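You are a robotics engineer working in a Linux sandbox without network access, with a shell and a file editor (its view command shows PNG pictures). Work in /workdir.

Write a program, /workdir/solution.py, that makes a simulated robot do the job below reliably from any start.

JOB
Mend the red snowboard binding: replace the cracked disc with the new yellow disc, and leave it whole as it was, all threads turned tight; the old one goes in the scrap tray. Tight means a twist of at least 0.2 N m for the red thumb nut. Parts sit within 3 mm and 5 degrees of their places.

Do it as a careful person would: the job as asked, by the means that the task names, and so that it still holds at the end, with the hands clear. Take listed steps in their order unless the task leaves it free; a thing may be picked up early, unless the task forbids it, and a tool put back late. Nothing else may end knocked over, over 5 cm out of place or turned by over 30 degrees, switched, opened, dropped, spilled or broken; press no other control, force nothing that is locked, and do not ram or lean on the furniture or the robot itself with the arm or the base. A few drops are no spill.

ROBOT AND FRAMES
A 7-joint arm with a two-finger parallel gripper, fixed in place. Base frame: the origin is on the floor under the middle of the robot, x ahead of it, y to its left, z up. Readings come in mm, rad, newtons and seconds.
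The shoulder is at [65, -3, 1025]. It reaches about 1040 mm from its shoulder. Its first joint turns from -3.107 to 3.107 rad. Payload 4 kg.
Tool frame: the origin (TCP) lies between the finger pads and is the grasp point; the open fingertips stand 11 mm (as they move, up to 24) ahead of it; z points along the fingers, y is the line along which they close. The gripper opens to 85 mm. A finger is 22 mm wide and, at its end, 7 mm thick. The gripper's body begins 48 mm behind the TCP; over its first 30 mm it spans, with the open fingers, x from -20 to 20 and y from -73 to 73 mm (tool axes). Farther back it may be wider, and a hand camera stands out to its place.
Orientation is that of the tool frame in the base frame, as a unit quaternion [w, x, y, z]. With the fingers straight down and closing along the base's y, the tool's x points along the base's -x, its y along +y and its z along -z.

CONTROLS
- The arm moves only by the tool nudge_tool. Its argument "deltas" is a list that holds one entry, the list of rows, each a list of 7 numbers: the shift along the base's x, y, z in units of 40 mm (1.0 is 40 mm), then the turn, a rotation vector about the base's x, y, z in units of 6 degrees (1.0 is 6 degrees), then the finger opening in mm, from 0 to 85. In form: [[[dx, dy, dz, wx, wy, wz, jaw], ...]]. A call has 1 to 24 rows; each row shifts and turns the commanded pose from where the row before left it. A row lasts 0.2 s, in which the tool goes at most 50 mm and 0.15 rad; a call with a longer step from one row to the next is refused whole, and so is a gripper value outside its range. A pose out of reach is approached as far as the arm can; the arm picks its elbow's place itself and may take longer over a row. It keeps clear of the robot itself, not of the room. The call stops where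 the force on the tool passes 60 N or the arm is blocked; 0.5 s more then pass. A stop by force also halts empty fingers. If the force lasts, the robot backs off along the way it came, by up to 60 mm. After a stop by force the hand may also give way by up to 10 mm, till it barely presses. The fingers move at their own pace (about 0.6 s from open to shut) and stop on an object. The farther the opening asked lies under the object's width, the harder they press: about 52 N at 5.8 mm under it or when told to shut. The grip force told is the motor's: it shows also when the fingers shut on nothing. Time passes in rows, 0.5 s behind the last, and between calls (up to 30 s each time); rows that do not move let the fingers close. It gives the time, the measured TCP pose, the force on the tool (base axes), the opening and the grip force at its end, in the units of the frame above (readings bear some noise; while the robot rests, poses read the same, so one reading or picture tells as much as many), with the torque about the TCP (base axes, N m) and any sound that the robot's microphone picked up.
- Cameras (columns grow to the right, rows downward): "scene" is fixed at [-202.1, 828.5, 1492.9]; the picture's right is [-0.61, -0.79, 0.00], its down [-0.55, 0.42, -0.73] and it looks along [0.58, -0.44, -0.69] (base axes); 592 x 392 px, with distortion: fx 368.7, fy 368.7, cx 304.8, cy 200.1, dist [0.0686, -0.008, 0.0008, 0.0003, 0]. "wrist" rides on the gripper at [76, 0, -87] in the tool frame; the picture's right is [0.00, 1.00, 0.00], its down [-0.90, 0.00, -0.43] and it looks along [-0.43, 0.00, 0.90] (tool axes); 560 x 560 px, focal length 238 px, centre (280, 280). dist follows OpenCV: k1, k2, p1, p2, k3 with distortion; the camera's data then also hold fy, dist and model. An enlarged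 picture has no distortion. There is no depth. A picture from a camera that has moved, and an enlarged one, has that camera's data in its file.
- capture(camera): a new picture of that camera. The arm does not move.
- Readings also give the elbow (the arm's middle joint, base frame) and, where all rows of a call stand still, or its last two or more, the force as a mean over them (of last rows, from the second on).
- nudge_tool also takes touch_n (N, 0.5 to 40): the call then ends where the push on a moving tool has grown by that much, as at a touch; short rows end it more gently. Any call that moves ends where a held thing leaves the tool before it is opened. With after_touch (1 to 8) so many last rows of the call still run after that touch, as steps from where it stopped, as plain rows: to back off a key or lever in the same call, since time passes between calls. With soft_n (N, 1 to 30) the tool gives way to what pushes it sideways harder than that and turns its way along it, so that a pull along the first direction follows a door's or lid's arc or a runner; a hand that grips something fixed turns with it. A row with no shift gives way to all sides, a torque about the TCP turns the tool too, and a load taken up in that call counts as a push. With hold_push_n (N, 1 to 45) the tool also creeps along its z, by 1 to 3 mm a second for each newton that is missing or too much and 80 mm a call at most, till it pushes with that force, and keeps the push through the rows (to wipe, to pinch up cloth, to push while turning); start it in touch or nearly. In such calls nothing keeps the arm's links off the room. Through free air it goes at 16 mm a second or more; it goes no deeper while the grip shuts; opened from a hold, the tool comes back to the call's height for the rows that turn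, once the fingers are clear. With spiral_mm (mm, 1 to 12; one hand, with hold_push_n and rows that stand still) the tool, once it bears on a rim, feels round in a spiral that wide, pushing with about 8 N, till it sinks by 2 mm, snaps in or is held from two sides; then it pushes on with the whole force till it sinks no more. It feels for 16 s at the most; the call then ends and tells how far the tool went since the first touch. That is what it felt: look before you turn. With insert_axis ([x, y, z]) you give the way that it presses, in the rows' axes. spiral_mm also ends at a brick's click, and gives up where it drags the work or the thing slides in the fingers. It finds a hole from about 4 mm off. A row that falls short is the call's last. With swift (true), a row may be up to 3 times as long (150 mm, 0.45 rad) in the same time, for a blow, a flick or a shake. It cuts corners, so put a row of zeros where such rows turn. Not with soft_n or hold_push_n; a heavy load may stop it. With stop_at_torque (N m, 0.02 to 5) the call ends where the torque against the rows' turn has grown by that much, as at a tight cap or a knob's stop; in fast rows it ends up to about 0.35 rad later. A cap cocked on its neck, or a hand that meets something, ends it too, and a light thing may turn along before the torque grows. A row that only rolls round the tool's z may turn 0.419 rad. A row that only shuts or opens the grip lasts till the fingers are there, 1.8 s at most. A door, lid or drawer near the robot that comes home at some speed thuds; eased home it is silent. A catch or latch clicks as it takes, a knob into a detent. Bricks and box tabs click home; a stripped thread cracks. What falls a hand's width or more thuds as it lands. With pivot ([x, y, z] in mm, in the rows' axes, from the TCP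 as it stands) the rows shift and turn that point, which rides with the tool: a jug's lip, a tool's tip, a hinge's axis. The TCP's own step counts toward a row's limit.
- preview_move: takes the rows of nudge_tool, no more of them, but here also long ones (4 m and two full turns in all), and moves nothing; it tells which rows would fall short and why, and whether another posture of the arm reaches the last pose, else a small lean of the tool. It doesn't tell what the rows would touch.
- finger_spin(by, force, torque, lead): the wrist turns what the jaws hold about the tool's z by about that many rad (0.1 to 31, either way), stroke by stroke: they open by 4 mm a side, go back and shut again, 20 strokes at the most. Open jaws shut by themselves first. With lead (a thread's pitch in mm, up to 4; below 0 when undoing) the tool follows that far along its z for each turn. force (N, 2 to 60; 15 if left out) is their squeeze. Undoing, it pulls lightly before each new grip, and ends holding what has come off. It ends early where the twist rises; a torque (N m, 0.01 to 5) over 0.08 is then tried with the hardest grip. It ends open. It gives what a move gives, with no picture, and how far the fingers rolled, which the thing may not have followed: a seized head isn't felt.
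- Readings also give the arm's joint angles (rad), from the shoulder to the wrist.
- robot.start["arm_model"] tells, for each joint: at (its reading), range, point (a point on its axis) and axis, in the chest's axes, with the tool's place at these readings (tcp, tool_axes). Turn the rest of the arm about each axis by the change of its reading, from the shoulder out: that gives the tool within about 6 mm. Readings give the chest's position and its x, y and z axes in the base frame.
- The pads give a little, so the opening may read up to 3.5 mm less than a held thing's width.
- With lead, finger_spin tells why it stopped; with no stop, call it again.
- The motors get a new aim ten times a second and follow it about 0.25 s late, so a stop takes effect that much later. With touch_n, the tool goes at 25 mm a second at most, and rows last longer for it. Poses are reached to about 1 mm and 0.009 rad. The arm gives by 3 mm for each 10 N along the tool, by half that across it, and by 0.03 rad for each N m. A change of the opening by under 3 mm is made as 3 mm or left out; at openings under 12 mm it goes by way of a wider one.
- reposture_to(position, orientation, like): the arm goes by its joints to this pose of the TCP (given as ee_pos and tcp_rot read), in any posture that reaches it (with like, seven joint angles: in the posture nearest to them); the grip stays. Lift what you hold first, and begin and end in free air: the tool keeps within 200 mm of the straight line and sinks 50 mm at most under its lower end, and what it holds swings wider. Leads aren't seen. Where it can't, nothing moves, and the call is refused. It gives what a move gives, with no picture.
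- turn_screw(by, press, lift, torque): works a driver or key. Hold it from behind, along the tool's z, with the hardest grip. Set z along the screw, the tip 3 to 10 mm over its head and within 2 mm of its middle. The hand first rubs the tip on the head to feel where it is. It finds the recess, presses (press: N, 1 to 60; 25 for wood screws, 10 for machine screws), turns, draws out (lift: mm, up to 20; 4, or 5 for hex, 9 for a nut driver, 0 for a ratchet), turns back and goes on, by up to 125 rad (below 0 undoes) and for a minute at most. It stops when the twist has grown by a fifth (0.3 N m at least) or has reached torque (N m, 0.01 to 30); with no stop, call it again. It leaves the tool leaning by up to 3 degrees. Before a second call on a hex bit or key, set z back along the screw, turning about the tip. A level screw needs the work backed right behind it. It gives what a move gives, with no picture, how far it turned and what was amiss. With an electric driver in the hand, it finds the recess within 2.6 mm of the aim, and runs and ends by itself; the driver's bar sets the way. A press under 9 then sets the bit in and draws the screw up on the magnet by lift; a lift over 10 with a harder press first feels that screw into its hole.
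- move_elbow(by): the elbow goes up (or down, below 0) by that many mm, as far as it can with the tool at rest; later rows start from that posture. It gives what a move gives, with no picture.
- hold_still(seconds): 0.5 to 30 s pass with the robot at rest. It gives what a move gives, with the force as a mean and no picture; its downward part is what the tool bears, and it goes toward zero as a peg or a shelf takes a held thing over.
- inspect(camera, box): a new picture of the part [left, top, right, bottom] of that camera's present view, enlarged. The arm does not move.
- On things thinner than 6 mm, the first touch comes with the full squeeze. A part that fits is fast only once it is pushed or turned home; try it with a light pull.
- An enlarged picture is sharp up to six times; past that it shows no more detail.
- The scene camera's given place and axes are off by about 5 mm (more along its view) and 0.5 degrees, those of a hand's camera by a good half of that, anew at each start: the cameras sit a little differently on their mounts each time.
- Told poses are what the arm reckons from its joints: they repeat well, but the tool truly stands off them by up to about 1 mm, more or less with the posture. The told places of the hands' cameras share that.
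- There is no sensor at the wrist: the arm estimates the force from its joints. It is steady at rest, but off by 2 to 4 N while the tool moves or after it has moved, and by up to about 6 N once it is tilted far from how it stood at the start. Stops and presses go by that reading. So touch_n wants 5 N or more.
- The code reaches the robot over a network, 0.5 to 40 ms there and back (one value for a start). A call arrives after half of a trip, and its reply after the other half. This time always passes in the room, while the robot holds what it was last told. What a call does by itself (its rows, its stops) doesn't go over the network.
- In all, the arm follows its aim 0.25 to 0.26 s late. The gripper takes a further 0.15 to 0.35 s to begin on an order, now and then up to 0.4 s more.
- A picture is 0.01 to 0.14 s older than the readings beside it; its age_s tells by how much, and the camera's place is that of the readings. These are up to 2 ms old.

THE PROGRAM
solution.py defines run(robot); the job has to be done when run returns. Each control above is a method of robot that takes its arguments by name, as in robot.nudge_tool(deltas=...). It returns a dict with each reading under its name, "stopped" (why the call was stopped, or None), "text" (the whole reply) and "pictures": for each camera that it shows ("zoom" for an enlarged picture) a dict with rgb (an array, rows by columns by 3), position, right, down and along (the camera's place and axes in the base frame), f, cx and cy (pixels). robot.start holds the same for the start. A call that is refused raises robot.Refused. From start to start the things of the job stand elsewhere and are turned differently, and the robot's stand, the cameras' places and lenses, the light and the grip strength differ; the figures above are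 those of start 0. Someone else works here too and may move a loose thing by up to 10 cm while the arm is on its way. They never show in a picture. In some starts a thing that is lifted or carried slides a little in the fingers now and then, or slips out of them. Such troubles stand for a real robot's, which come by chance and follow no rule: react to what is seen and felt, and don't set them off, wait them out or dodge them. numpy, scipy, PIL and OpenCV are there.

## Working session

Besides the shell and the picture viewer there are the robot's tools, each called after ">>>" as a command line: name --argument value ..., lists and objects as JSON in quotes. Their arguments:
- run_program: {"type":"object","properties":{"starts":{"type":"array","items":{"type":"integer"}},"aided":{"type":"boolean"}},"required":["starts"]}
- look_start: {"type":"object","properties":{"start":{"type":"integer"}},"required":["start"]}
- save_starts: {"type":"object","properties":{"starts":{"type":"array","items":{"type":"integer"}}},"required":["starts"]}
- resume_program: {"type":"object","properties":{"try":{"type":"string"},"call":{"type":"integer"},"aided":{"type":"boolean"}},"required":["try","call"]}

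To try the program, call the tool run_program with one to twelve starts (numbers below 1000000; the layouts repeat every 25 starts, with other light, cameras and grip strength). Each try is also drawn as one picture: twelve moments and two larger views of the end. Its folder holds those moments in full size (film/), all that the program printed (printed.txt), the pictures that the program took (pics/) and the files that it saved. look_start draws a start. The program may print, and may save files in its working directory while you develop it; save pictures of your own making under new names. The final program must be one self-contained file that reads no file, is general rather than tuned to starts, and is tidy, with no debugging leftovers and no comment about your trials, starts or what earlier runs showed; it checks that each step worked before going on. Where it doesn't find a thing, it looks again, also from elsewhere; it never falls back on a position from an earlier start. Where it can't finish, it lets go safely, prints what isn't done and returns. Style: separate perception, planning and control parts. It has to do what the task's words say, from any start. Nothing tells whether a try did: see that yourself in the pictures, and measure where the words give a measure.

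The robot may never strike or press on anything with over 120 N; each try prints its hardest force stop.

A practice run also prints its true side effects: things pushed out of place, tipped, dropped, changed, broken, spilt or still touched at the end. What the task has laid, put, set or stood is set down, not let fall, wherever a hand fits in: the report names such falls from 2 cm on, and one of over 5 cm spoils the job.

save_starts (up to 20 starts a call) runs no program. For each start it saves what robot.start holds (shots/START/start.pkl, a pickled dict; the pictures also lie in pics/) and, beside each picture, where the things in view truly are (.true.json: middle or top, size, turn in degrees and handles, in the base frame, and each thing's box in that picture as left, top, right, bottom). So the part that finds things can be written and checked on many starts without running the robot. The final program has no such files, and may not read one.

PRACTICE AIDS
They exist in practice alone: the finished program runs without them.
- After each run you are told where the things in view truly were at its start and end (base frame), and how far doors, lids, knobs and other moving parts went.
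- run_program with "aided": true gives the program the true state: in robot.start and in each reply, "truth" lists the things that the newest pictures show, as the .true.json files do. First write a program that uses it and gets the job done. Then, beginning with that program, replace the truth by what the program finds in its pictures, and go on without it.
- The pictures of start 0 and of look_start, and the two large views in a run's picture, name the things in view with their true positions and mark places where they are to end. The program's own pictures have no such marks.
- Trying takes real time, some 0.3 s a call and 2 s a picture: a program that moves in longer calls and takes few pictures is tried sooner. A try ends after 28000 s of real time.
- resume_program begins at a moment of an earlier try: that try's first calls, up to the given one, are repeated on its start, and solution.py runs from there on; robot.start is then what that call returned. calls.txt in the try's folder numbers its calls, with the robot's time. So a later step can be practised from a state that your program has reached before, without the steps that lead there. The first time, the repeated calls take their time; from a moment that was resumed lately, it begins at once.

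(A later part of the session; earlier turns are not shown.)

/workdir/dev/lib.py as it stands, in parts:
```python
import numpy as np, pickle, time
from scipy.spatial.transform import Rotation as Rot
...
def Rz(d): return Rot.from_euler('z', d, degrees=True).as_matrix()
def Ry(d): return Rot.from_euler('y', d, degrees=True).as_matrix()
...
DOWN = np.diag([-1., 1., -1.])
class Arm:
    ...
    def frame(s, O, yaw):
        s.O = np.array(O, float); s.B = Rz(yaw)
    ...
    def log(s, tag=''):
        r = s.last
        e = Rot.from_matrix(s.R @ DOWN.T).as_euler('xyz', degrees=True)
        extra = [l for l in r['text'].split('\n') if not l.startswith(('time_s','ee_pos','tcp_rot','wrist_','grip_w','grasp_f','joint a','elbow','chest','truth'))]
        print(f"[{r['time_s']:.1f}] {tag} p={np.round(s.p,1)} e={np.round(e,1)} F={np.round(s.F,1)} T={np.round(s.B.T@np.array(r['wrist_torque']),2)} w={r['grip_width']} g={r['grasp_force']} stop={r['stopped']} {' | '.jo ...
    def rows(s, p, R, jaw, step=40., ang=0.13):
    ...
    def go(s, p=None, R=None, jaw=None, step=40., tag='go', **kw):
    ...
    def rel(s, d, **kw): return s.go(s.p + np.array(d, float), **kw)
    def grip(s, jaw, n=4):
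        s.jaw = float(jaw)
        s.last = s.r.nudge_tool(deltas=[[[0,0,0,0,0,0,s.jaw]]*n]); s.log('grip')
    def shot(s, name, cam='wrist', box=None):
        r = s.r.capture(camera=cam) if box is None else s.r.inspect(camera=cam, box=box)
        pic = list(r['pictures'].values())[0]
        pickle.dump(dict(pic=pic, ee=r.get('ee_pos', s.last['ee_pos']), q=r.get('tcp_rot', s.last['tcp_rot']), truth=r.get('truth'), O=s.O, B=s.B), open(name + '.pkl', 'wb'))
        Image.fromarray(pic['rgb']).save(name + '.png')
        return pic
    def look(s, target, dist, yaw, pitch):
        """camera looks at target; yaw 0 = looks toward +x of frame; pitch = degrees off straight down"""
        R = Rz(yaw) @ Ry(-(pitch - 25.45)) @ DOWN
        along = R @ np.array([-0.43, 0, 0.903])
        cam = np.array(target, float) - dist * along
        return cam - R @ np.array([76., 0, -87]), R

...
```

>>> run_program --starts '[0]' --aided true

```text
start 0: the program ran to its end; ended at 29 s after 27 calls; force stops 0; side effects: none; picture: runs/002_start0/film.png
truly, at the start (base frame, mm): red baseplate middle [452.0, 353.0, 788.0], turned -45.0 degrees; yellow disc middle [465.0, 607.0, 748.0], turned -120.0 degrees; red-striped footbed middle [452.0, 353.0, 792.0], turned -45.0 degrees; red highback middle [497.0, 398.0, 849.0], turned -45.0 degrees; red strap middle [424.0, 325.0, 829.0], turned -45.0 degrees; cracked disc middle [449.0, 350.0, 781.0], turned -45.0 degrees; bind scrap top [113.0, 580.0, 744.0], turned -45.0 degrees; scrap tray middle [113.0, 580.0, 752.0], turned -45.0 degrees
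truly, at the end (base frame, mm): red baseplate middle [452.0, 353.0, 788.0], turned -45.0 degrees; yellow disc middle [465.0, 607.0, 748.0], turned -120.0 degrees; red-striped footbed middle [452.0, 353.0, 792.0], turned -45.0 degrees; red highback middle [497.0, 398.0, 849.0], turned -45.0 degrees; red strap middle [424.0, 325.0, 829.0], turned -45.0 degrees; cracked disc middle [449.0, 350.0, 781.0], turned -45.0 degrees; bind scrap top [113.0, 580.0, 744.0], turned -45.0 degrees; leaflet middle [618.0, 708.0, 873.0], turned -47.0 degrees; scrap tray middle [113.0, 580.0, 752.0], turned -45.0 degrees
-0.2  0.7] T=[-0.1  -0.04  0.04] w=85.3 g=0.1 stop=None joints allow a turn about the tool's z of: [6.283, 0.0]
[12.5] go p=[1.3200e+01 6.0000e-01 1.0277e+03] e=[ 0.1 20.3  0.1] F=[-1.   0.4  0. ] T=[-0.22  0.08  0.03] w=85.3 g=0.0 stop=None out of reach, approached as far as the arm can: row 2 (row 2: joint 6, 7 at its end (1 is at the shoulder); short by 21.0 mm and 0.0 rad) | joints allow a turn about the tool's z of: [6.283, 0.0]
[14.7] go p=[-9.78e+01 -1.00e-01  1.05e+03] e=[  0.1 -19.6  -0.2] F=[0.2 0.1 0.1] T=[-0.02 -0.13 -0.22] w=85.3 g=0.1 stop=None joints allow a turn about the tool's z of: [6.283, -1.047]
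[15.8] go p=[-96.8   1.3 951.3] e=[  0.1 -19.6  -0.2] F=[ 0.1 -0.4  0.8] T=[-0.01 -0.13 -0.19] w=85.3 g=0.1 stop=None joints allow a turn about the tool's z of: [6.283, -1.047]
[17.3] go p=[ -97.2   -1.4 1049.5] e=[ -0.2 -19.4   0.4] F=[-0.2 -0.2  0.3] T=[ 0.14 -0.25 -0.02] w=85.3 g=0.0 stop=None joints allow a turn about the tool's z of: [6.283, -1.047]
[19.7] go p=[ -48.9  -48.9 1049.3] e=[ -0.3 -19.5  45.1] F=[-1.5 -1.1  0.9] T=[ 0.08 -0.25 -0.01] w=85.3 g=0.1 stop=None out of reach, approached as far as the arm can: row 7 (row 7: joint 6, 7 at its end (1 is at the shoulder); short by 6.0 mm and 0.07 rad) | joints allow a turn about the tool's z of: [6.283, 0.0]
[20.5] go p=[ -49.4  -47.4 1048.3] e=[ -0.3 -19.4  45.1] F=[-1.1 -1.5  1.3] T=[ 0.1  -0.21  0.07] w=85.3 g=0.1 stop=None out of reach, approached as far as the arm can: row 1 (row 1: joint 6, 7 at its end (1 is at the shoulder); short by 17.0 mm and 0.105 rad) | joints allow a turn about the tool's z of: [6.283, 0.0]
[21.6] go p=[ -49.3  -47.4 1048.3] e=[ -0.3 -19.5  45.1] F=[-1.  -1.6  1.2] T=[ 0.11 -0.2   0.07] w=85.3 g=0.0 stop=None out of reach, approached as far as the arm can: row 1 (row 1: joint 6, 7 at its end (1 is at the shoulder); short by 11.0 mm and 0.105 rad) | joints allow a turn about the tool's z of: [6.283, 0.0]
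[25.9] go p=[  -1.6   97.9 1051. ] e=[ -0.  -19.6 -89.7] F=[-1.8 -0.8  1.5] T=[ 0.18 -0.37  0.06] w=85.3 g=0.2 stop=None joints allow a turn about the tool's z of: [4.189, -2.269]
[27.0] go p=[-2.000e-01  9.750e+01  9.502e+02] e=[ -0.  -19.6 -89.7] F=[-0.9 -0.5  2.1] T=[ 0.25 -0.03 -0.06] w=85.3 g=0.0 stop=None joints allow a turn about the tool's z of: [5.236, -2.443]
[29.3] go p=[1.0000e-01 9.6700e+01 1.0498e+03] e=[ -0.1 -19.6 -90.2] F=[-0.8 -0.7  1.4] T=[ 0.13 -0.01 -0.1 ] w=85.3 g=0.1 stop=None joints allow a turn about the tool's z of: [4.189, -2.269]
```

```bash
cd /workdir/runs/002_start0; ls . pics; head -c 5000 printed.txt | cut -c1-330; cat calls.txt | head -8 | cut -c1-300
```

```text
.:
b0.pkl
b0.png
b0z.pkl
b0z.png
b1.pkl
b1.png
b1z.pkl
b1z.png
b2.pkl
b2.png
b2z.pkl
b2z.png
b3.pkl
b3.png
b3z.pkl
b3z.png
bind_scene.pkl
bind_scene.png
calls.txt
card.pkl
card.png
card_scene.pkl
card_scene.png
card_z.pkl
card_z.png
film
film.png
pics
printed.txt
solution.py

pics:
000_scene.json
000_scene.png
000_wrist.json
000_wrist.png
001_zoom.json
001_zoom.png
002_zoom.json
002_zoom.png
005_wrist.json
005_wrist.png
006_zoom.json
006_zoom.png
011_wrist.json
011_wrist.png
012_zoom.json
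012_zoom.png
017_wrist.json
017_wrist.png
018_zoom.json
018_zoom.png
023_wrist.json
023_wrist.png
024_zoom.json
024_zoom.png
029_wrist.json
029_wrist.png
030_zoom.json
030_zoom.png
[{'name': 'red baseplate', 'centre': [452.0, 353.0, 788.0], 'size': [138.0, 180.0, 33.0], 'yaw': -45.0, 'tilt': 0, 'foot_top_z': [772.0, 805.0]}, {'name': 'yellow disc', 'centre': [465.0, 607.0, 748.0], 'size': [88.0, 88.0, 16.0], 'yaw': -120.0, 'tilt': 0, 'foot_top_z': [740.0, 756.0]}, {'name': 'red-striped footbed', 'centre': 
[2.3] go p=[ -99.9   99.8 1099.6] e=[-0.1  0.   0. ] F=[-0.5 -0.5  0.1] T=[ 0.06 -0.12 -0.02] w=85.3 g=0.0 stop=None joints allow a turn about the tool's z of: [6.283, -0.175]
[4.7] go p=[ 169.2  160.6 1010.3] e=[  0.2 -29.6  -0.2] F=[-0.8 -1.7  0.3] T=[ 0.21 -0.4   0.22] w=85.3 g=0.0 stop=None joints allow a turn about the tool's z of: [6.283, -0.524]
[7.5] go p=[-1.0000e-01  2.0000e-01  1.0504e+03] e=[-0.2 -0.2  0.2] F=[-2.   0.7  1.1] T=[-0.13 -0.37  0.01] w=85.3 g=0.1 stop=None joints allow a turn about the tool's z of: [6.283, 0.0]
[9.5] go p=[ 1.1700e+01 -7.0000e-01  1.0497e+03] e=[ 0.1 18.1 -0.1] F=[-1.8  0.5  0.2] T=[-0.05 -0.18  0.  ] w=85.3 g=0.1 stop=None joints allow a turn about the tool's z of: [6.283, 0.0]
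[11.2] go p=[ 1.5500e+01 -2.0000e-01  1.0027e+03] e=[ 0.1 20.1  0. ] F=[-1.1 -0.2  0.7] T=[-0.1  -0.04  0.04] w=85.3 g=0.1 stop=None joints allow a turn about the tool's z of: [6.283, 0.0]
[12.5] go p=[1.3200e+01 6.0000e-01 1.0277e+03] e=[ 0.1 20.3  0.1] F=[-1.   0.4  0. ] T=[-0.22  0.08  0.03] w=85.3 g=0.0 stop=None out of reach, approached as far as the arm can: row 2 (row 2: joint 6, 7 at its end (1 is at the shoulder); short by 21.0 mm and 0.0 rad) | joints allow a turn about the tool's z of: [6.283, 0.0]
[14.7] go p=[-9.78e+01 -1.00e-01  1.05e+03] e=[  0.1 -19.6  -0.2] F=[0.2 0.1 0.1] T=[-0.02 -0.13 -0.22] w=85.3 g=0.1 stop=None joints allow a turn about the tool's z of: [6.283, -1.047]
[15.8] go p=[-96.8   1.3 951.3] e=[  0.1 -19.6  -0.2] F=[ 0.1 -0.4  0.8] T=[-0.01 -0.13 -0.19] w=85.3 g=0.1 stop=None joints allow a turn about the tool's z of: [6.283, -1.047]
[17.3] go p=[ -97.2   -1.4 1049.5] e=[ -0.2 -19.4   0.4] F=[-0.2 -0.2  0.3] T=[ 0.14 -0.25 -0.02] w=85.3 g=0.0 stop=None joints allow a turn about the tool's z of: [6.283, -1.047]
[19.7] go p=[ -48.9  -48.9 1049.3] e=[ -0.3 -19.5  45.1] F=[-1.5 -1.1  0.9] T=[ 0.08 -0.25 -0.01] w=85.3 g=0.1 stop=None out of reach, approached as far as the arm can: row 7 (row 7: joint 6, 7 at its end (1 is at the shoulder); short by 6.0 mm and 0.07 rad) | joints allow a turn about the tool's z of: [6.283, 0.0]
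[20.5] go p=[ -49.4  -47.4 1048.3] e=[ -0.3 -19.4  45.1] F=[-1.1 -1.5  1.3] T=[ 0.1  -0.21  0.07] w=85.3 g=0.1 stop=None out of reach, approached as far as the arm can: row 1 (row 1: joint 6, 7 at its end (1 is at the shoulder); short by 17.0 mm and 0.105 rad) | joints allow a turn about the tool's z of: [6.283, 0.0]
[21.6] go p=[ -49.3  -47.4 1048.3] e=[ -0.3 -19.5  45.1] F=[-1.  -1.6  1.2] T=[ 0.11 -0.2   0.07] w=85.3 g=0.0 stop=None out of reach, approached as far as the arm can: row 1 (row 1: joint 6, 7 at its end (1 is at the shoulder); short by 11.0 mm and 0.105 rad) | joints allow a turn about the tool's z of: [6.283, 0.0]
[25.9] go p=[  -1.6   97.9 1051. ] e=[ -0.  -19.6 -89.7] F=[-1.8 -0.8  1.5] T=[ 0.18 -0.37  0.06] w=85.3 g=0.2 stop=None joints allow a turn about the tool's z of: [4.189, -2.269]
[27.0] go p=[-2.000e-01  9.750e+01  9.502e+02] e=[ -0.  -19.6 -89.7] F=[-0.9 -0.5  2.1] T=[ 0.25 -0.03 -0.06] w=85.3 g=0.0 stop=None joints allow a turn about the tool's z of: [5.236, -2.443]
[29.3] go p=[1.0000e-01 9.6700e+01 1.0498e+03] e=[ -0.1 -19.6 -90.2] F=[-0.8 -0.7  1.4] T=[ 0.13 -0.01 -0.1 ] w=85.3 g=0.1 stop=None joints allow a turn about the tool's z of: [4.189, -2.269]
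1 0.0 s inspect
2 0.2 s inspect
3 2.3 s nudge_tool
4 4.7 s nudge_tool
5 4.7 s capture
6 4.9 s inspect
7 7.5 s nudge_tool
8 9.5 s nudge_tool
```

View /workdir/runs/002_start0/card_z.png

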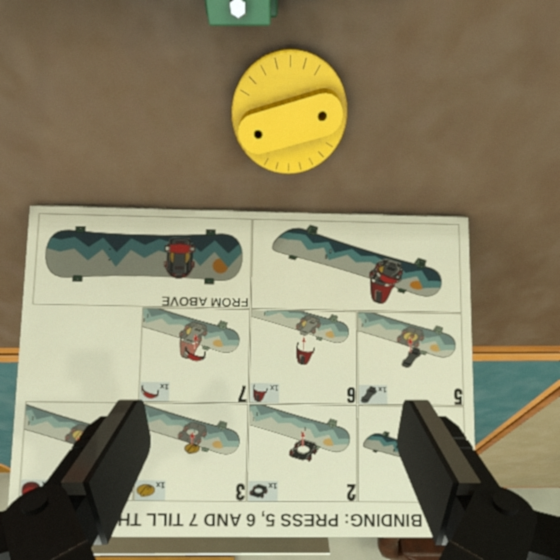

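```bash
cd /workdir; cat > dev/mont.py <<'EOF'
import sys
from PIL import Image
out=sys.argv[1]; cols=int(sys.argv[2]); rot=int(sys.argv[3]); fs=sys.argv[4:]
ims=[Image.open(f).convert('RGB').rotate(rot) for f in fs]
w=max(i.width for i in ims); h=max(i.height for i in ims)
W=Image.new('RGB',(w*cols,h*((len(ims)+cols-1)//cols)))
for k,i in enumerate(ims): W.paste(i,((k%cols)*w,(k//cols)*h))
W.save(out)
EOF
cd runs/002_start0; python3 ../../dev/mont.py /workdir/pics/m.png 2 180 b0z.png b1z.png b2z.png b3z.png
```

```text
(no output)
```

View /workdir/pics/m.png

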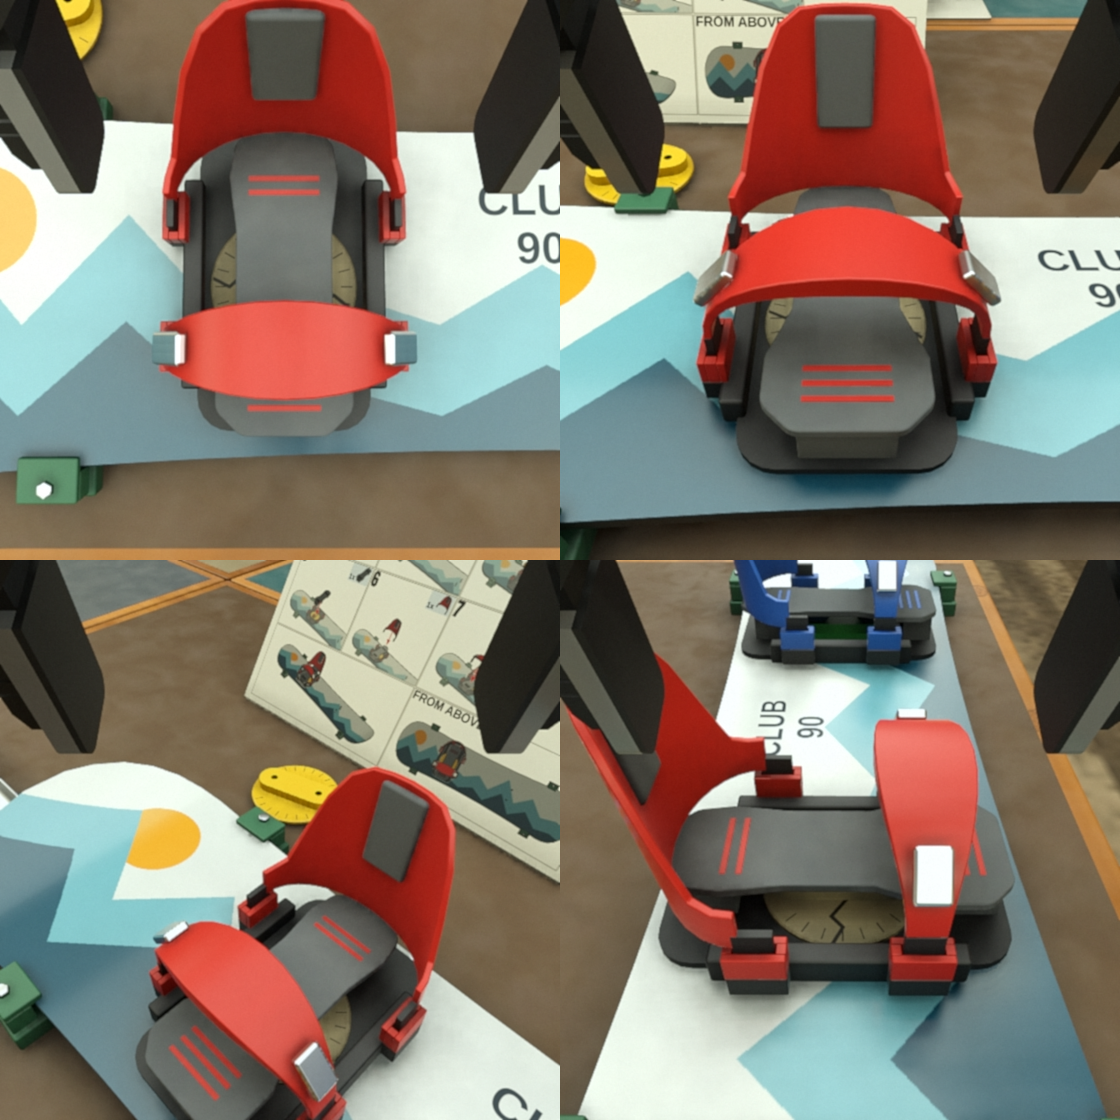

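```bash
cd /workdir; sed -i 's/^import numpy as np, pickle, time/import numpy as np, pickle, time\nnp.set_printoptions(suppress=True, linewidth=200)/; s/'"'truth'"'))\]/'"'truth','joints allow'"'))]/' dev/lib.py; sed -i "s/stop={r\['stopped'\]}/j7={r['joint angles'][6]} stop={r['stopped']}/" dev/lib.py
cat >> dev/lib.py <<'EOF'

def project(pic, P):
    d = np.asarray(P, float) - pic['position']
    z = d @ pic['along']
    return np.stack([pic['cx'] + pic['f'] * (d @ pic['right']) / z, pic['cy'] + pic['f'] * (d @ pic['down']) / z], -1)
def zoom(a, name, P, half):
    pic = a.r.capture(camera='wrist')['pictures']['wrist']
    u, v = project(pic, a.O + a.B @ np.array(P, float))
    u = min(max(u, half), 560 - half); v = min(max(v, half), 560 - half)
    return a.shot(name, box=[int(u - half), int(v - half), int(u + half), int(v + half)])
EOF
cat > dev/e1.py <<'EOF'
def run(robot):
    a = Arm(robot)
    a.frame([449, 350, 0], 45)   # x toward the heel, y toward the nose
    a.go([-100, 100, 1100], DOWN)
    p, R = a.look([400, 133, 930], 300, 0, 68)
    a.go(p, R)
    a.shot('card')
    for i,(u,v) in enumerate([(130,110),(270,110),(130,230),(270,230)]):
        a.shot(f'card{i}', box=[u, v, u+160, v+160])
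EOF
cat dev/lib.py dev/e1.py > solution.py
```

```text
(no output)
```

>>> run_program --starts '[0]' --aided true

```text
start 0: the program ran to its end; ended at 5 s after 7 calls; force stops 0; side effects: none; picture: runs/003_start0/film.png
truly, at the start (base frame, mm): red baseplate middle [452.0, 353.0, 788.0], turned -45.0 degrees; yellow disc middle [465.0, 607.0, 748.0], turned -120.0 degrees; red-striped footbed middle [452.0, 353.0, 792.0], turned -45.0 degrees; red highback middle [497.0, 398.0, 849.0], turned -45.0 degrees; red strap middle [424.0, 325.0, 829.0], turned -45.0 degrees; cracked disc middle [449.0, 350.0, 781.0], turned -45.0 degrees; bind scrap top [113.0, 580.0, 744.0], turned -45.0 degrees; scrap tray middle [113.0, 580.0, 752.0], turned -45.0 degrees
truly, at the end (base frame, mm): red baseplate middle [452.0, 353.0, 788.0], turned -45.0 degrees; yellow disc middle [465.0, 607.0, 748.0], turned -120.0 degrees; red-striped footbed middle [452.0, 353.0, 792.0], turned -45.0 degrees; red highback middle [497.0, 398.0, 849.0], turned -45.0 degrees; red strap middle [424.0, 325.0, 829.0], turned -45.0 degrees; cracked disc middle [449.0, 350.0, 781.0], turned -45.0 degrees; bind scrap top [113.0, 580.0, 744.0], turned -45.0 degrees; leaflet middle [618.0, 708.0, 873.0], turned -47.0 degrees
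[1.9] go p=[-100.4  100.  1099.5] e=[-0.  -0.1  0.2] F=[-0.6 -0.1  0.5] T=[-0.04 -0.03  0.  ] w=85.3 g=0.0 j7=2.932 stop=None 
[4.4] go p=[ 236.6  133.2 1029.2] e=[  0.3 -42.3  -0.2] F=[-0.8 -1.8  0.2] T=[ 0.22 -0.37  0.14] w=85.3 g=0.0 j7=2.779 stop=None
```

```bash
cd /workdir/runs/003_start0; python3 ../../dev/mont.py /workdir/pics/m.png 3 180 card.png card3.png card2.png card.png card1.png card0.png
```

```text
(no output)
```

View /workdir/pics/m.png

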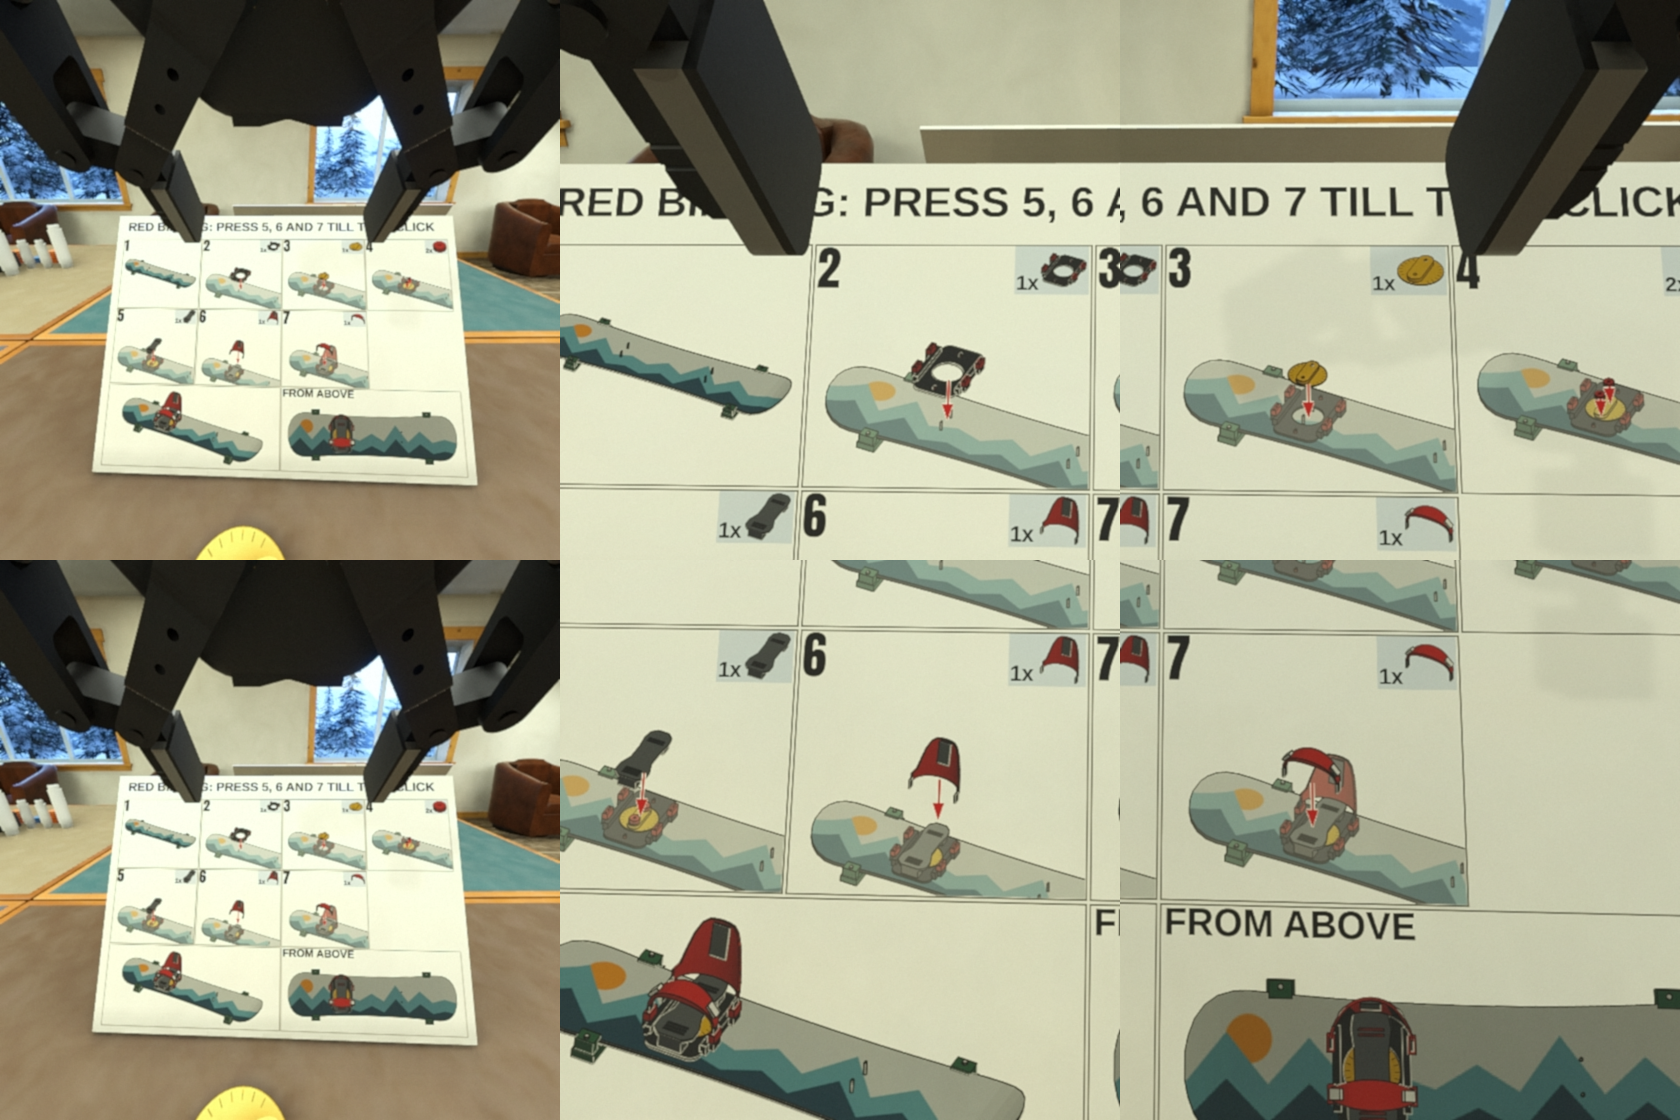

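```bash
cd /workdir; cat >> dev/lib.py <<'EOF'

def tool(yaw, tilt=0): return Rz(yaw) @ Ry(-tilt) @ DOWN
def yaw_of(a): return np.degrees(np.arctan2(-a.R[1,0], -a.R[0,0])) % 360
def turn(a, p, yaw, tilt=0):
    y0 = yaw_of(a)
    n = int(np.ceil(abs(yaw - y0) / 150))
    p0 = a.p
    for k in range(1, n + 1):
        a.go(p0 + (np.array(p) - p0) * k / n, tool(y0 + (yaw - y0) * k / n, tilt))
    if n == 0: a.go(p, tool(yaw, tilt))
def tr(a, *names):
    t = a.r.capture(camera='wrist')['truth']; t2 = a.r.capture(camera='scene')['truth']
    seen = set()
    for x in t + t2:
        if x['name'] in seen or (names and not any(n in x['name'] for n in names)): continue
        seen.add(x['name'])
        print('   T', x['name'], np.round(a.B.T @ (np.array(x.get('centre', x.get('top'))) - a.O), 1), {k: v for k, v in x.items() if k not in ('name', 'centre', 'top')})
EOF
cat > dev/e1.py <<'EOF'
def run(robot):
    a = Arm(robot)
    a.frame([449, 350, 0], 45)   # x toward the heel, y toward the nose
    a.go([-50, 50, 1050], tool(-60))
    k = 0
    for yaw, pitch, dist in [(300,25,280),(270,25,280),(270,55,270),(225,50,290),(225,25,280),(180,25,290),(180,0,280),(135,25,280),(135,50,290),(90,25,280),(90,50,270),(60,45,280),(45,25,280)]:
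        p, R = a.look([0, 0, 810], dist, yaw, pitch)
        turn(a, [p[0], p[1], max(p[2], 960)], yaw, pitch - 25.45)
        a.go(p, R)
        a.grip(85, 2)
        a.shot(f'v{k}')
        zoom(a, f'v{k}z', [5,0,825], 110)
        k += 1
    p, R = a.look([0, 0, 830], 330, 270, 78)
    turn(a, [0,100,1000], 270)
    a.go([p[0],p[1],1000], R)
    a.go(p, R); a.grip(85, 2)
    a.shot(f'v{k}'); zoom(a, f'v{k}z', [5,0,840], 85)
    a.go([p[0],p[1],1000], R)
    a.go([-35,0,960], tool(270))
    a.go([-35,0,862], tool(270), jaw=62)
    a.shot('s0')
    a.grip(0, 6)
    a.shot('s1')
    for i in range(8):
        a.rel([0,0,3], step=1.5)
    a.shot('s2')
    tr(a,'red')
EOF
cat dev/lib.py dev/e1.py > solution.py
```

```text
(no output)
```

>>> run_program --starts '[0]' --aided true

```text
start 0: the program ran to its end; ended at 78 s after 104 calls; force stops 0; side effects: bind red strap is still touched; picture: runs/004_start0/film.png
truly, at the start (base frame, mm): red baseplate middle [452.0, 353.0, 788.0], turned -45.0 degrees; yellow disc middle [465.0, 607.0, 748.0], turned -120.0 degrees; red-striped footbed middle [452.0, 353.0, 792.0], turned -45.0 degrees; red highback middle [497.0, 398.0, 849.0], turned -45.0 degrees; red strap middle [424.0, 325.0, 829.0], turned -45.0 degrees; cracked disc middle [449.0, 350.0, 781.0], turned -45.0 degrees; bind scrap top [113.0, 580.0, 744.0], turned -45.0 degrees; scrap tray middle [113.0, 580.0, 752.0], turned -45.0 degrees
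truly, at the end (base frame, mm): red baseplate middle [452.0, 353.0, 788.0], turned -45.0 degrees; yellow disc middle [465.0, 607.0, 748.0], turned -120.0 degrees; red thumb nut middle [431.0, 332.0, 794.0], turned -45.0 degrees; red thumb nut middle [467.0, 368.0, 794.0], turned -45.0 degrees; red-striped footbed middle [452.0, 353.0, 792.0], turned -45.0 degrees; red highback middle [497.0, 398.0, 849.0], turned -45.0 degrees; red strap middle [424.0, 325.0, 853.0], turned -45.0 degrees; cracked disc middle [449.0, 350.0, 781.0], turned -45.0 degrees; bind scrap top [113.0, 580.0, 744.0], turned -45.0 degrees; blue strap middle [651.0, 99.0, 829.0], turned -45.0 degrees; blue thumb nut middle [658.0, 106.0, 794.0], turned -45.0 degrees; blue-striped footbed middle [678.0, 127.0, 792.0], turned -45.0 degrees; blue thumb nut middle [693.0, 141.0, 794.0], turned -45.0 degrees; green disc middle [675.0, 124.0, 781.0], turned -45.0 degrees; blue baseplate middle [678.0, 127.0, 788.0], turned -45.0 degrees; blue highback middle [723.0, 172.0, 849.0], turned -45.0 degrees
 
[61.9] go p=[  0.1 207.7 905. ] e=[ -0.2 -52.7 -89.6] F=[-1.8 -0.4  0.8] T=[ 0.08 -0.21 -0.02] w=85.3 g=0.1 j7=0.817 stop=None 
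[62.8] grip p=[ -0.1 208.  904.7] e=[ -0.3 -52.5 -89.7] F=[-2.3 -0.4  0.5] T=[ 0.08 -0.22  0.07] w=85.3 g=0.0 j7=0.817 stop=None mean force: [-1.31, -1.94, 0.47]
[64.4] go p=[   0.1  207.3 1000.5] e=[  0.2 -52.5 -90. ] F=[-1.4 -1.1  1.7] T=[ 0.36 -0.08 -0.02] w=85.3 g=0.1 j7=0.963 stop=None 
[66.5] go p=[-35.2   0.6 959.8] e=[  0.1  -0.1 -89.9] F=[-0.8  0.6  1.7] T=[-0.06 -0.16  0.05] w=85.3 g=0.1 j7=1.438 stop=None 
[67.6] go p=[-34.7  -0.1 860.7] e=[ -0.2  -0.1 -89.9] F=[-1.2  0.8  0.4] T=[-0.18 -0.06 -0.04] w=62.3 g=0.1 j7=1.401 stop=None 
[70.2] grip p=[-34.6   0.  861.2] e=[ -0.1  -0.  -89.9] F=[-1.1  0.5  0.6] T=[-0.12 -0.08 -0.03] w=43.6 g=51.6 j7=1.401 stop=None mean force: [-1.11, -0.44, 0.61]
[71.3] go p=[-34.6   0.  861.2] e=[ -0.1  -0.  -89.9] F=[ 0.4  0.6 -7.1] T=[-0.14 -0.14 -0.03] w=43.6 g=51.4 j7=1.4 stop=None 
[72.2] go p=[-34.1  -0.1 867.7] e=[  0.   -0.1 -90. ] F=[-0.2  1.1  1.1] T=[-0.26  0.04 -0.16] w=43.6 g=51.1 j7=1.403 stop=None heard: pop
[73.1] go p=[-34.5  -0.3 870.2] e=[ -0.1  -0.  -90. ] F=[0.3 0.7 0.5] T=[-0.22  0.05 -0.12] w=43.6 g=51.5 j7=1.405 stop=None 
[74.0] go p=[-34.9  -0.2 873.7] e=[ -0.1  -0.  -90. ] F=[-0.2  0.2 -0.2] T=[-0.08 -0.08 -0.16] w=43.6 g=51.4 j7=1.407 stop=None 
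[75.0] go p=[-35.   -0.2 876.7] e=[ -0.1  -0.  -90. ] F=[-0.1  0.6 -0.8] T=[-0.13 -0.04 -0.25] w=43.6 g=51.5 j7=1.408 stop=None 
[75.9] go p=[-34.5  -0.3 879.9] e=[ -0.1  -0.  -90. ] F=[ 0.1 -0.8 -1.1] T=[ 0.08  0.03 -0.3 ] w=43.6 g=51.4 j7=1.41 stop=None 
[76.8] go p=[-34.7  -0.1 882.4] e=[ -0.1  -0.  -90. ] F=[ 0.4 -0.8 -0.6] T=[ 0.08  0.06 -0.27] w=43.6 g=51.1 j7=1.412 stop=None 
[77.7] go p=[-34.9   0.  885.9] e=[ -0.1  -0.  -90. ] F=[ 0.6 -0.7 -0.9] T=[ 0.13  0.14 -0.26] w=43.6 g=52.1 j7=1.414 stop=None 
   T red baseplate [  4.2  -0.  788. ] {'size': [138.0, 180.0, 33.0], 'yaw': -45.0, 'tilt': 0, 'foot_top_z': [772.0, 805.0]}
   T red thumb nut [-25.5   0.  794. ] {'size': [25.0, 24.0, 10.0], 'yaw': -45.0, 'tilt': 0, 'foot_top_z': [789.0, 799.0]}
   T red-striped footbed [  4.2  -0.  792. ] {'size': [76.0, 177.0, 29.0], 'yaw': -45.0, 'tilt': 0, 'foot_top_z': [777.0, 806.0]}
   T red highback [ 67.9  -0.  849. ] {'size': [129.0, 76.0, 119.0], 'yaw': -45.0, 'tilt': 0, 'foot_top_z': [790.0, 909.0]}
   T red strap [-35.4   0.  853. ] {'size': [132.0, 44.0, 77.0], 'yaw': -45.0, 'tilt': 0, 'foot_top_z': [815.0, 892.0]}
```

```bash
cd /workdir/runs/004_start0; python3 ../../dev/mont.py /workdir/pics/m.png 3 180 v13z.png v2z.png v3z.png v6z.png s1.png s2.png
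```

```text
(no output)
```

View /workdir/pics/m.png

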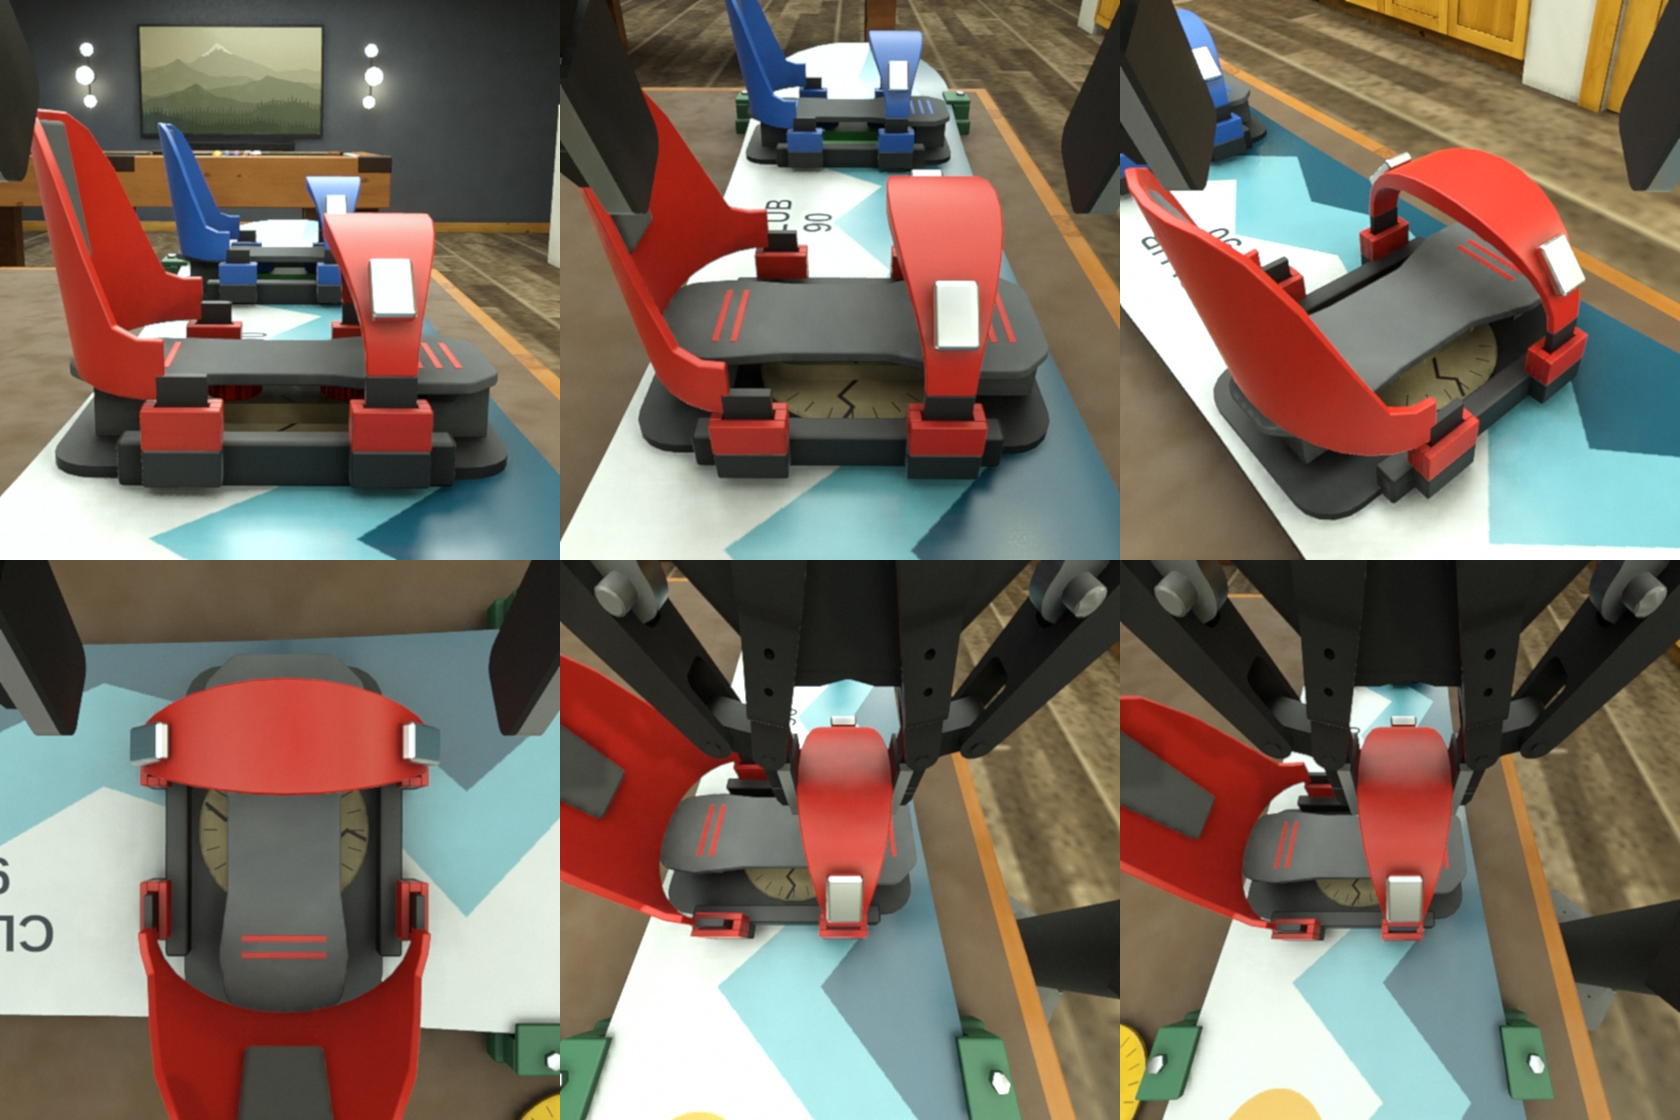

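```bash
cd /workdir; cat > dev/ba.py <<'EOF'
import numpy as np, pickle, cv2, sys, glob
from scipy.spatial.transform import Rotation as Rot
from scipy.optimize import least_squares
np.set_printoptions(suppress=True, precision=3, linewidth=200)
def qR(q): return Rot.from_quat([q[1], q[2], q[3], q[0]]).as_matrix()
def load(f):
    d = pickle.load(open(f,'rb')); p = d['pic']
    d['C'] = np.stack([p['right'], p['down'], p['along']], 1); d['c'] = p['position']
    u,_,vt = np.linalg.svd(d['C']); d['C'] = u@vt
    return d
if __name__ == '__main__':
    D = [load(f'runs/004_start0/v{k}.pkl') for k in range(14)]
    for d in D:
        R = qR(d['q']); print(R.T@(d['c']-d['ee']), Rot.from_matrix(R.T@d['C']).as_euler('yzx',degrees=True), d['pic']['f'], d['pic']['age_s'])
    for k in range(3):
        p = load(f'runs/004_start0/v{k}z.pkl')['pic']; print({a:b for a,b in p.items() if a!='rgb'}); p=D[k]['pic'];print({a:b for a,b in p.items() if a!='rgb'})
EOF
python3 dev/ba.py; cd runs/004_start0; python3 ../../dev/mont.py /workdir/pics/m.png 3 180 v1.png v5.png v9.png
```

```text
[ 76.565   0.551 -88.146] [-90.042  64.568 -90.057] 237.5 0.044
[ 76.71    0.651 -87.923] [-90.192  64.593 -90.197] 237.5 0.032
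[ 76.065   0.38  -87.976] [-89.899  64.573 -89.913] 237.5 0.029
[ 76.653   0.017 -88.266] [-90.174  64.535 -90.079] 237.5 0.024
[ 76.999  -0.017 -87.966] [-89.824  64.494 -89.803] 237.5 0.049
[ 76.827  -0.777 -88.037] [-90.057  64.556 -89.967] 237.5 0.027
[ 77.099  -0.612 -87.613] [-90.206  64.428 -90.18 ] 237.5 0.028
[ 76.386  -0.879 -88.036] [-90.014  64.459 -90.012] 237.5 0.026
[ 75.862  -0.727 -88.23 ] [-89.996  64.477 -89.968] 237.5 0.041
[ 75.925  -0.651 -87.755] [-89.933  64.392 -89.949] 237.5 0.037
[ 75.814  -0.389 -87.493] [-90.114  64.387 -90.07 ] 237.5 0.051
[ 75.191  -0.088 -87.671] [-90.067  64.442 -90.116] 237.5 0.029
[ 75.748  -0.049 -87.861] [-89.96   64.427 -90.043] 237.5 0.049
[ 75.696   0.472 -87.727] [-89.868  64.546 -89.934] 237.5 0.035
{'position': array([ 334.5,  381.7, 1065.3]), 'right': array([ 0.256,  0.967, -0.001]), 'down': array([ 0.877, -0.232,  0.42 ]), 'along': array([ 0.406, -0.108, -0.907]), 'f': 604.6, 'cx': 274.9, 'cy': 262.2, 'age_s': 0.042}
{'position': array([ 334.5,  381.7, 1065.3]), 'right': array([ 0.256,  0.967, -0.001]), 'down': array([ 0.877, -0.232,  0.42 ]), 'along': array([ 0.406, -0.108, -0.907]), 'f': 237.5, 'cx': 280.0, 'cy': 280.0, 'age_s': 0.044}
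{'position': array([ 364.7,  434.7, 1065. ]), 'right': array([0.704, 0.71 , 0.006]), 'down': array([ 0.64 , -0.638,  0.427]), 'along': array([ 0.307, -0.297, -0.904]), 'f': 604.6, 'cx': 274.9, 'cy': 269.8, 'age_s': 0.039}
{'position': array([ 364.7,  434.7, 1065. ]), 'right': array([0.704, 0.71 , 0.006]), 'down': array([ 0.64 , -0.638,  0.427]), 'along': array([ 0.307, -0.297, -0.904]), 'f': 237.5, 'cx': 280.0, 'cy': 280.0, 'age_s': 0.032}
{'position': array([291.6, 506.8, 965.3]), 'right': array([ 0.704,  0.71 , -0.002]), 'down': array([ 0.408, -0.402,  0.82 ]), 'along': array([ 0.582, -0.578, -0.573]), 'f': 604.6, 'cx': 269.8, 'cy': 252.0, 'age_s': 0.026}
{'position': array([291.6, 506.8, 965.3]), 'right': array([ 0.704,  0.71 , -0.002]), 'down': array([ 0.408, -0.402,  0.82 ]), 'along': array([ 0.582, -0.578, -0.573]), 'f': 237.5, 'cx': 280.0, 'cy': 280.0, 'age_s': 0.029}
```

View /workdir/pics/m.png

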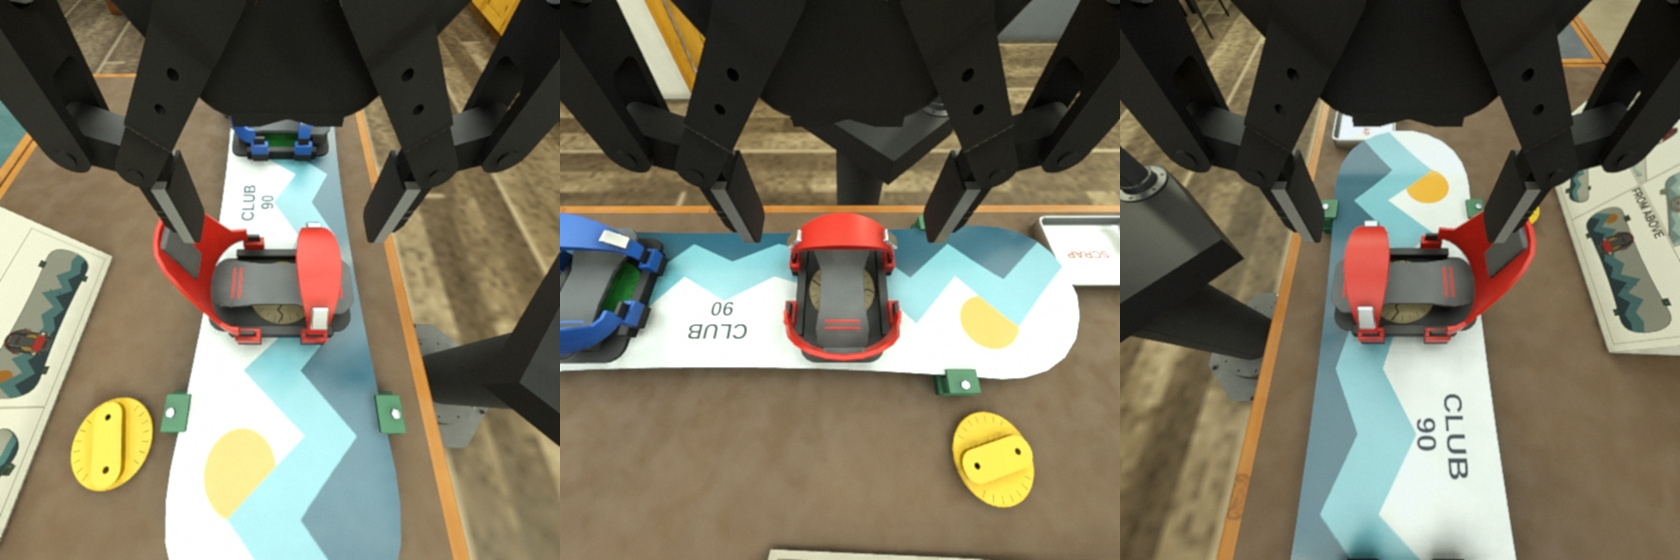

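```bash
cd /workdir; tail -4 runs/004_start0/calls.txt; cat > dev/e1.py <<'EOF'
def run(robot):
    a = Arm(robot); a.jaw = 0
    a.frame([449, 350, 0], 45)   # x toward the heel, y toward the nose
    a.go([-35,0,930], tool(270))
    a.shot('strap_scene','scene',[260,110,350,200])
    a.go([-50,170,930], tool(270))
    a.go([-50,170,853], tool(270))
    a.go([-50,170,838], tool(270), touch_n=6)
    tr(a,'red strap')
    a.grip(62, 5)
    tr(a,'red strap')
    a.go([-50,170,960], tool(270))
    a.shot('strap_down')
    Rh = Ry(12) @ tool(270)
    a.go([112,0,960], Rh, jaw=40)
    a.shot('h0')
    a.go([99,0,897], Rh, step=15)
    a.shot('h1')
    a.grip(0, 6)
    a.shot('h2')
    for i in range(8):
        a.rel([0,0,3], step=1.5)
    a.shot('h3')
    tr(a,'red highback')
EOF
cat dev/lib.py dev/e1.py > solution.py
```

```text
101 77.7 s nudge_tool
102 77.7 s capture
103 78.0 s capture
104 78.0 s capture
```

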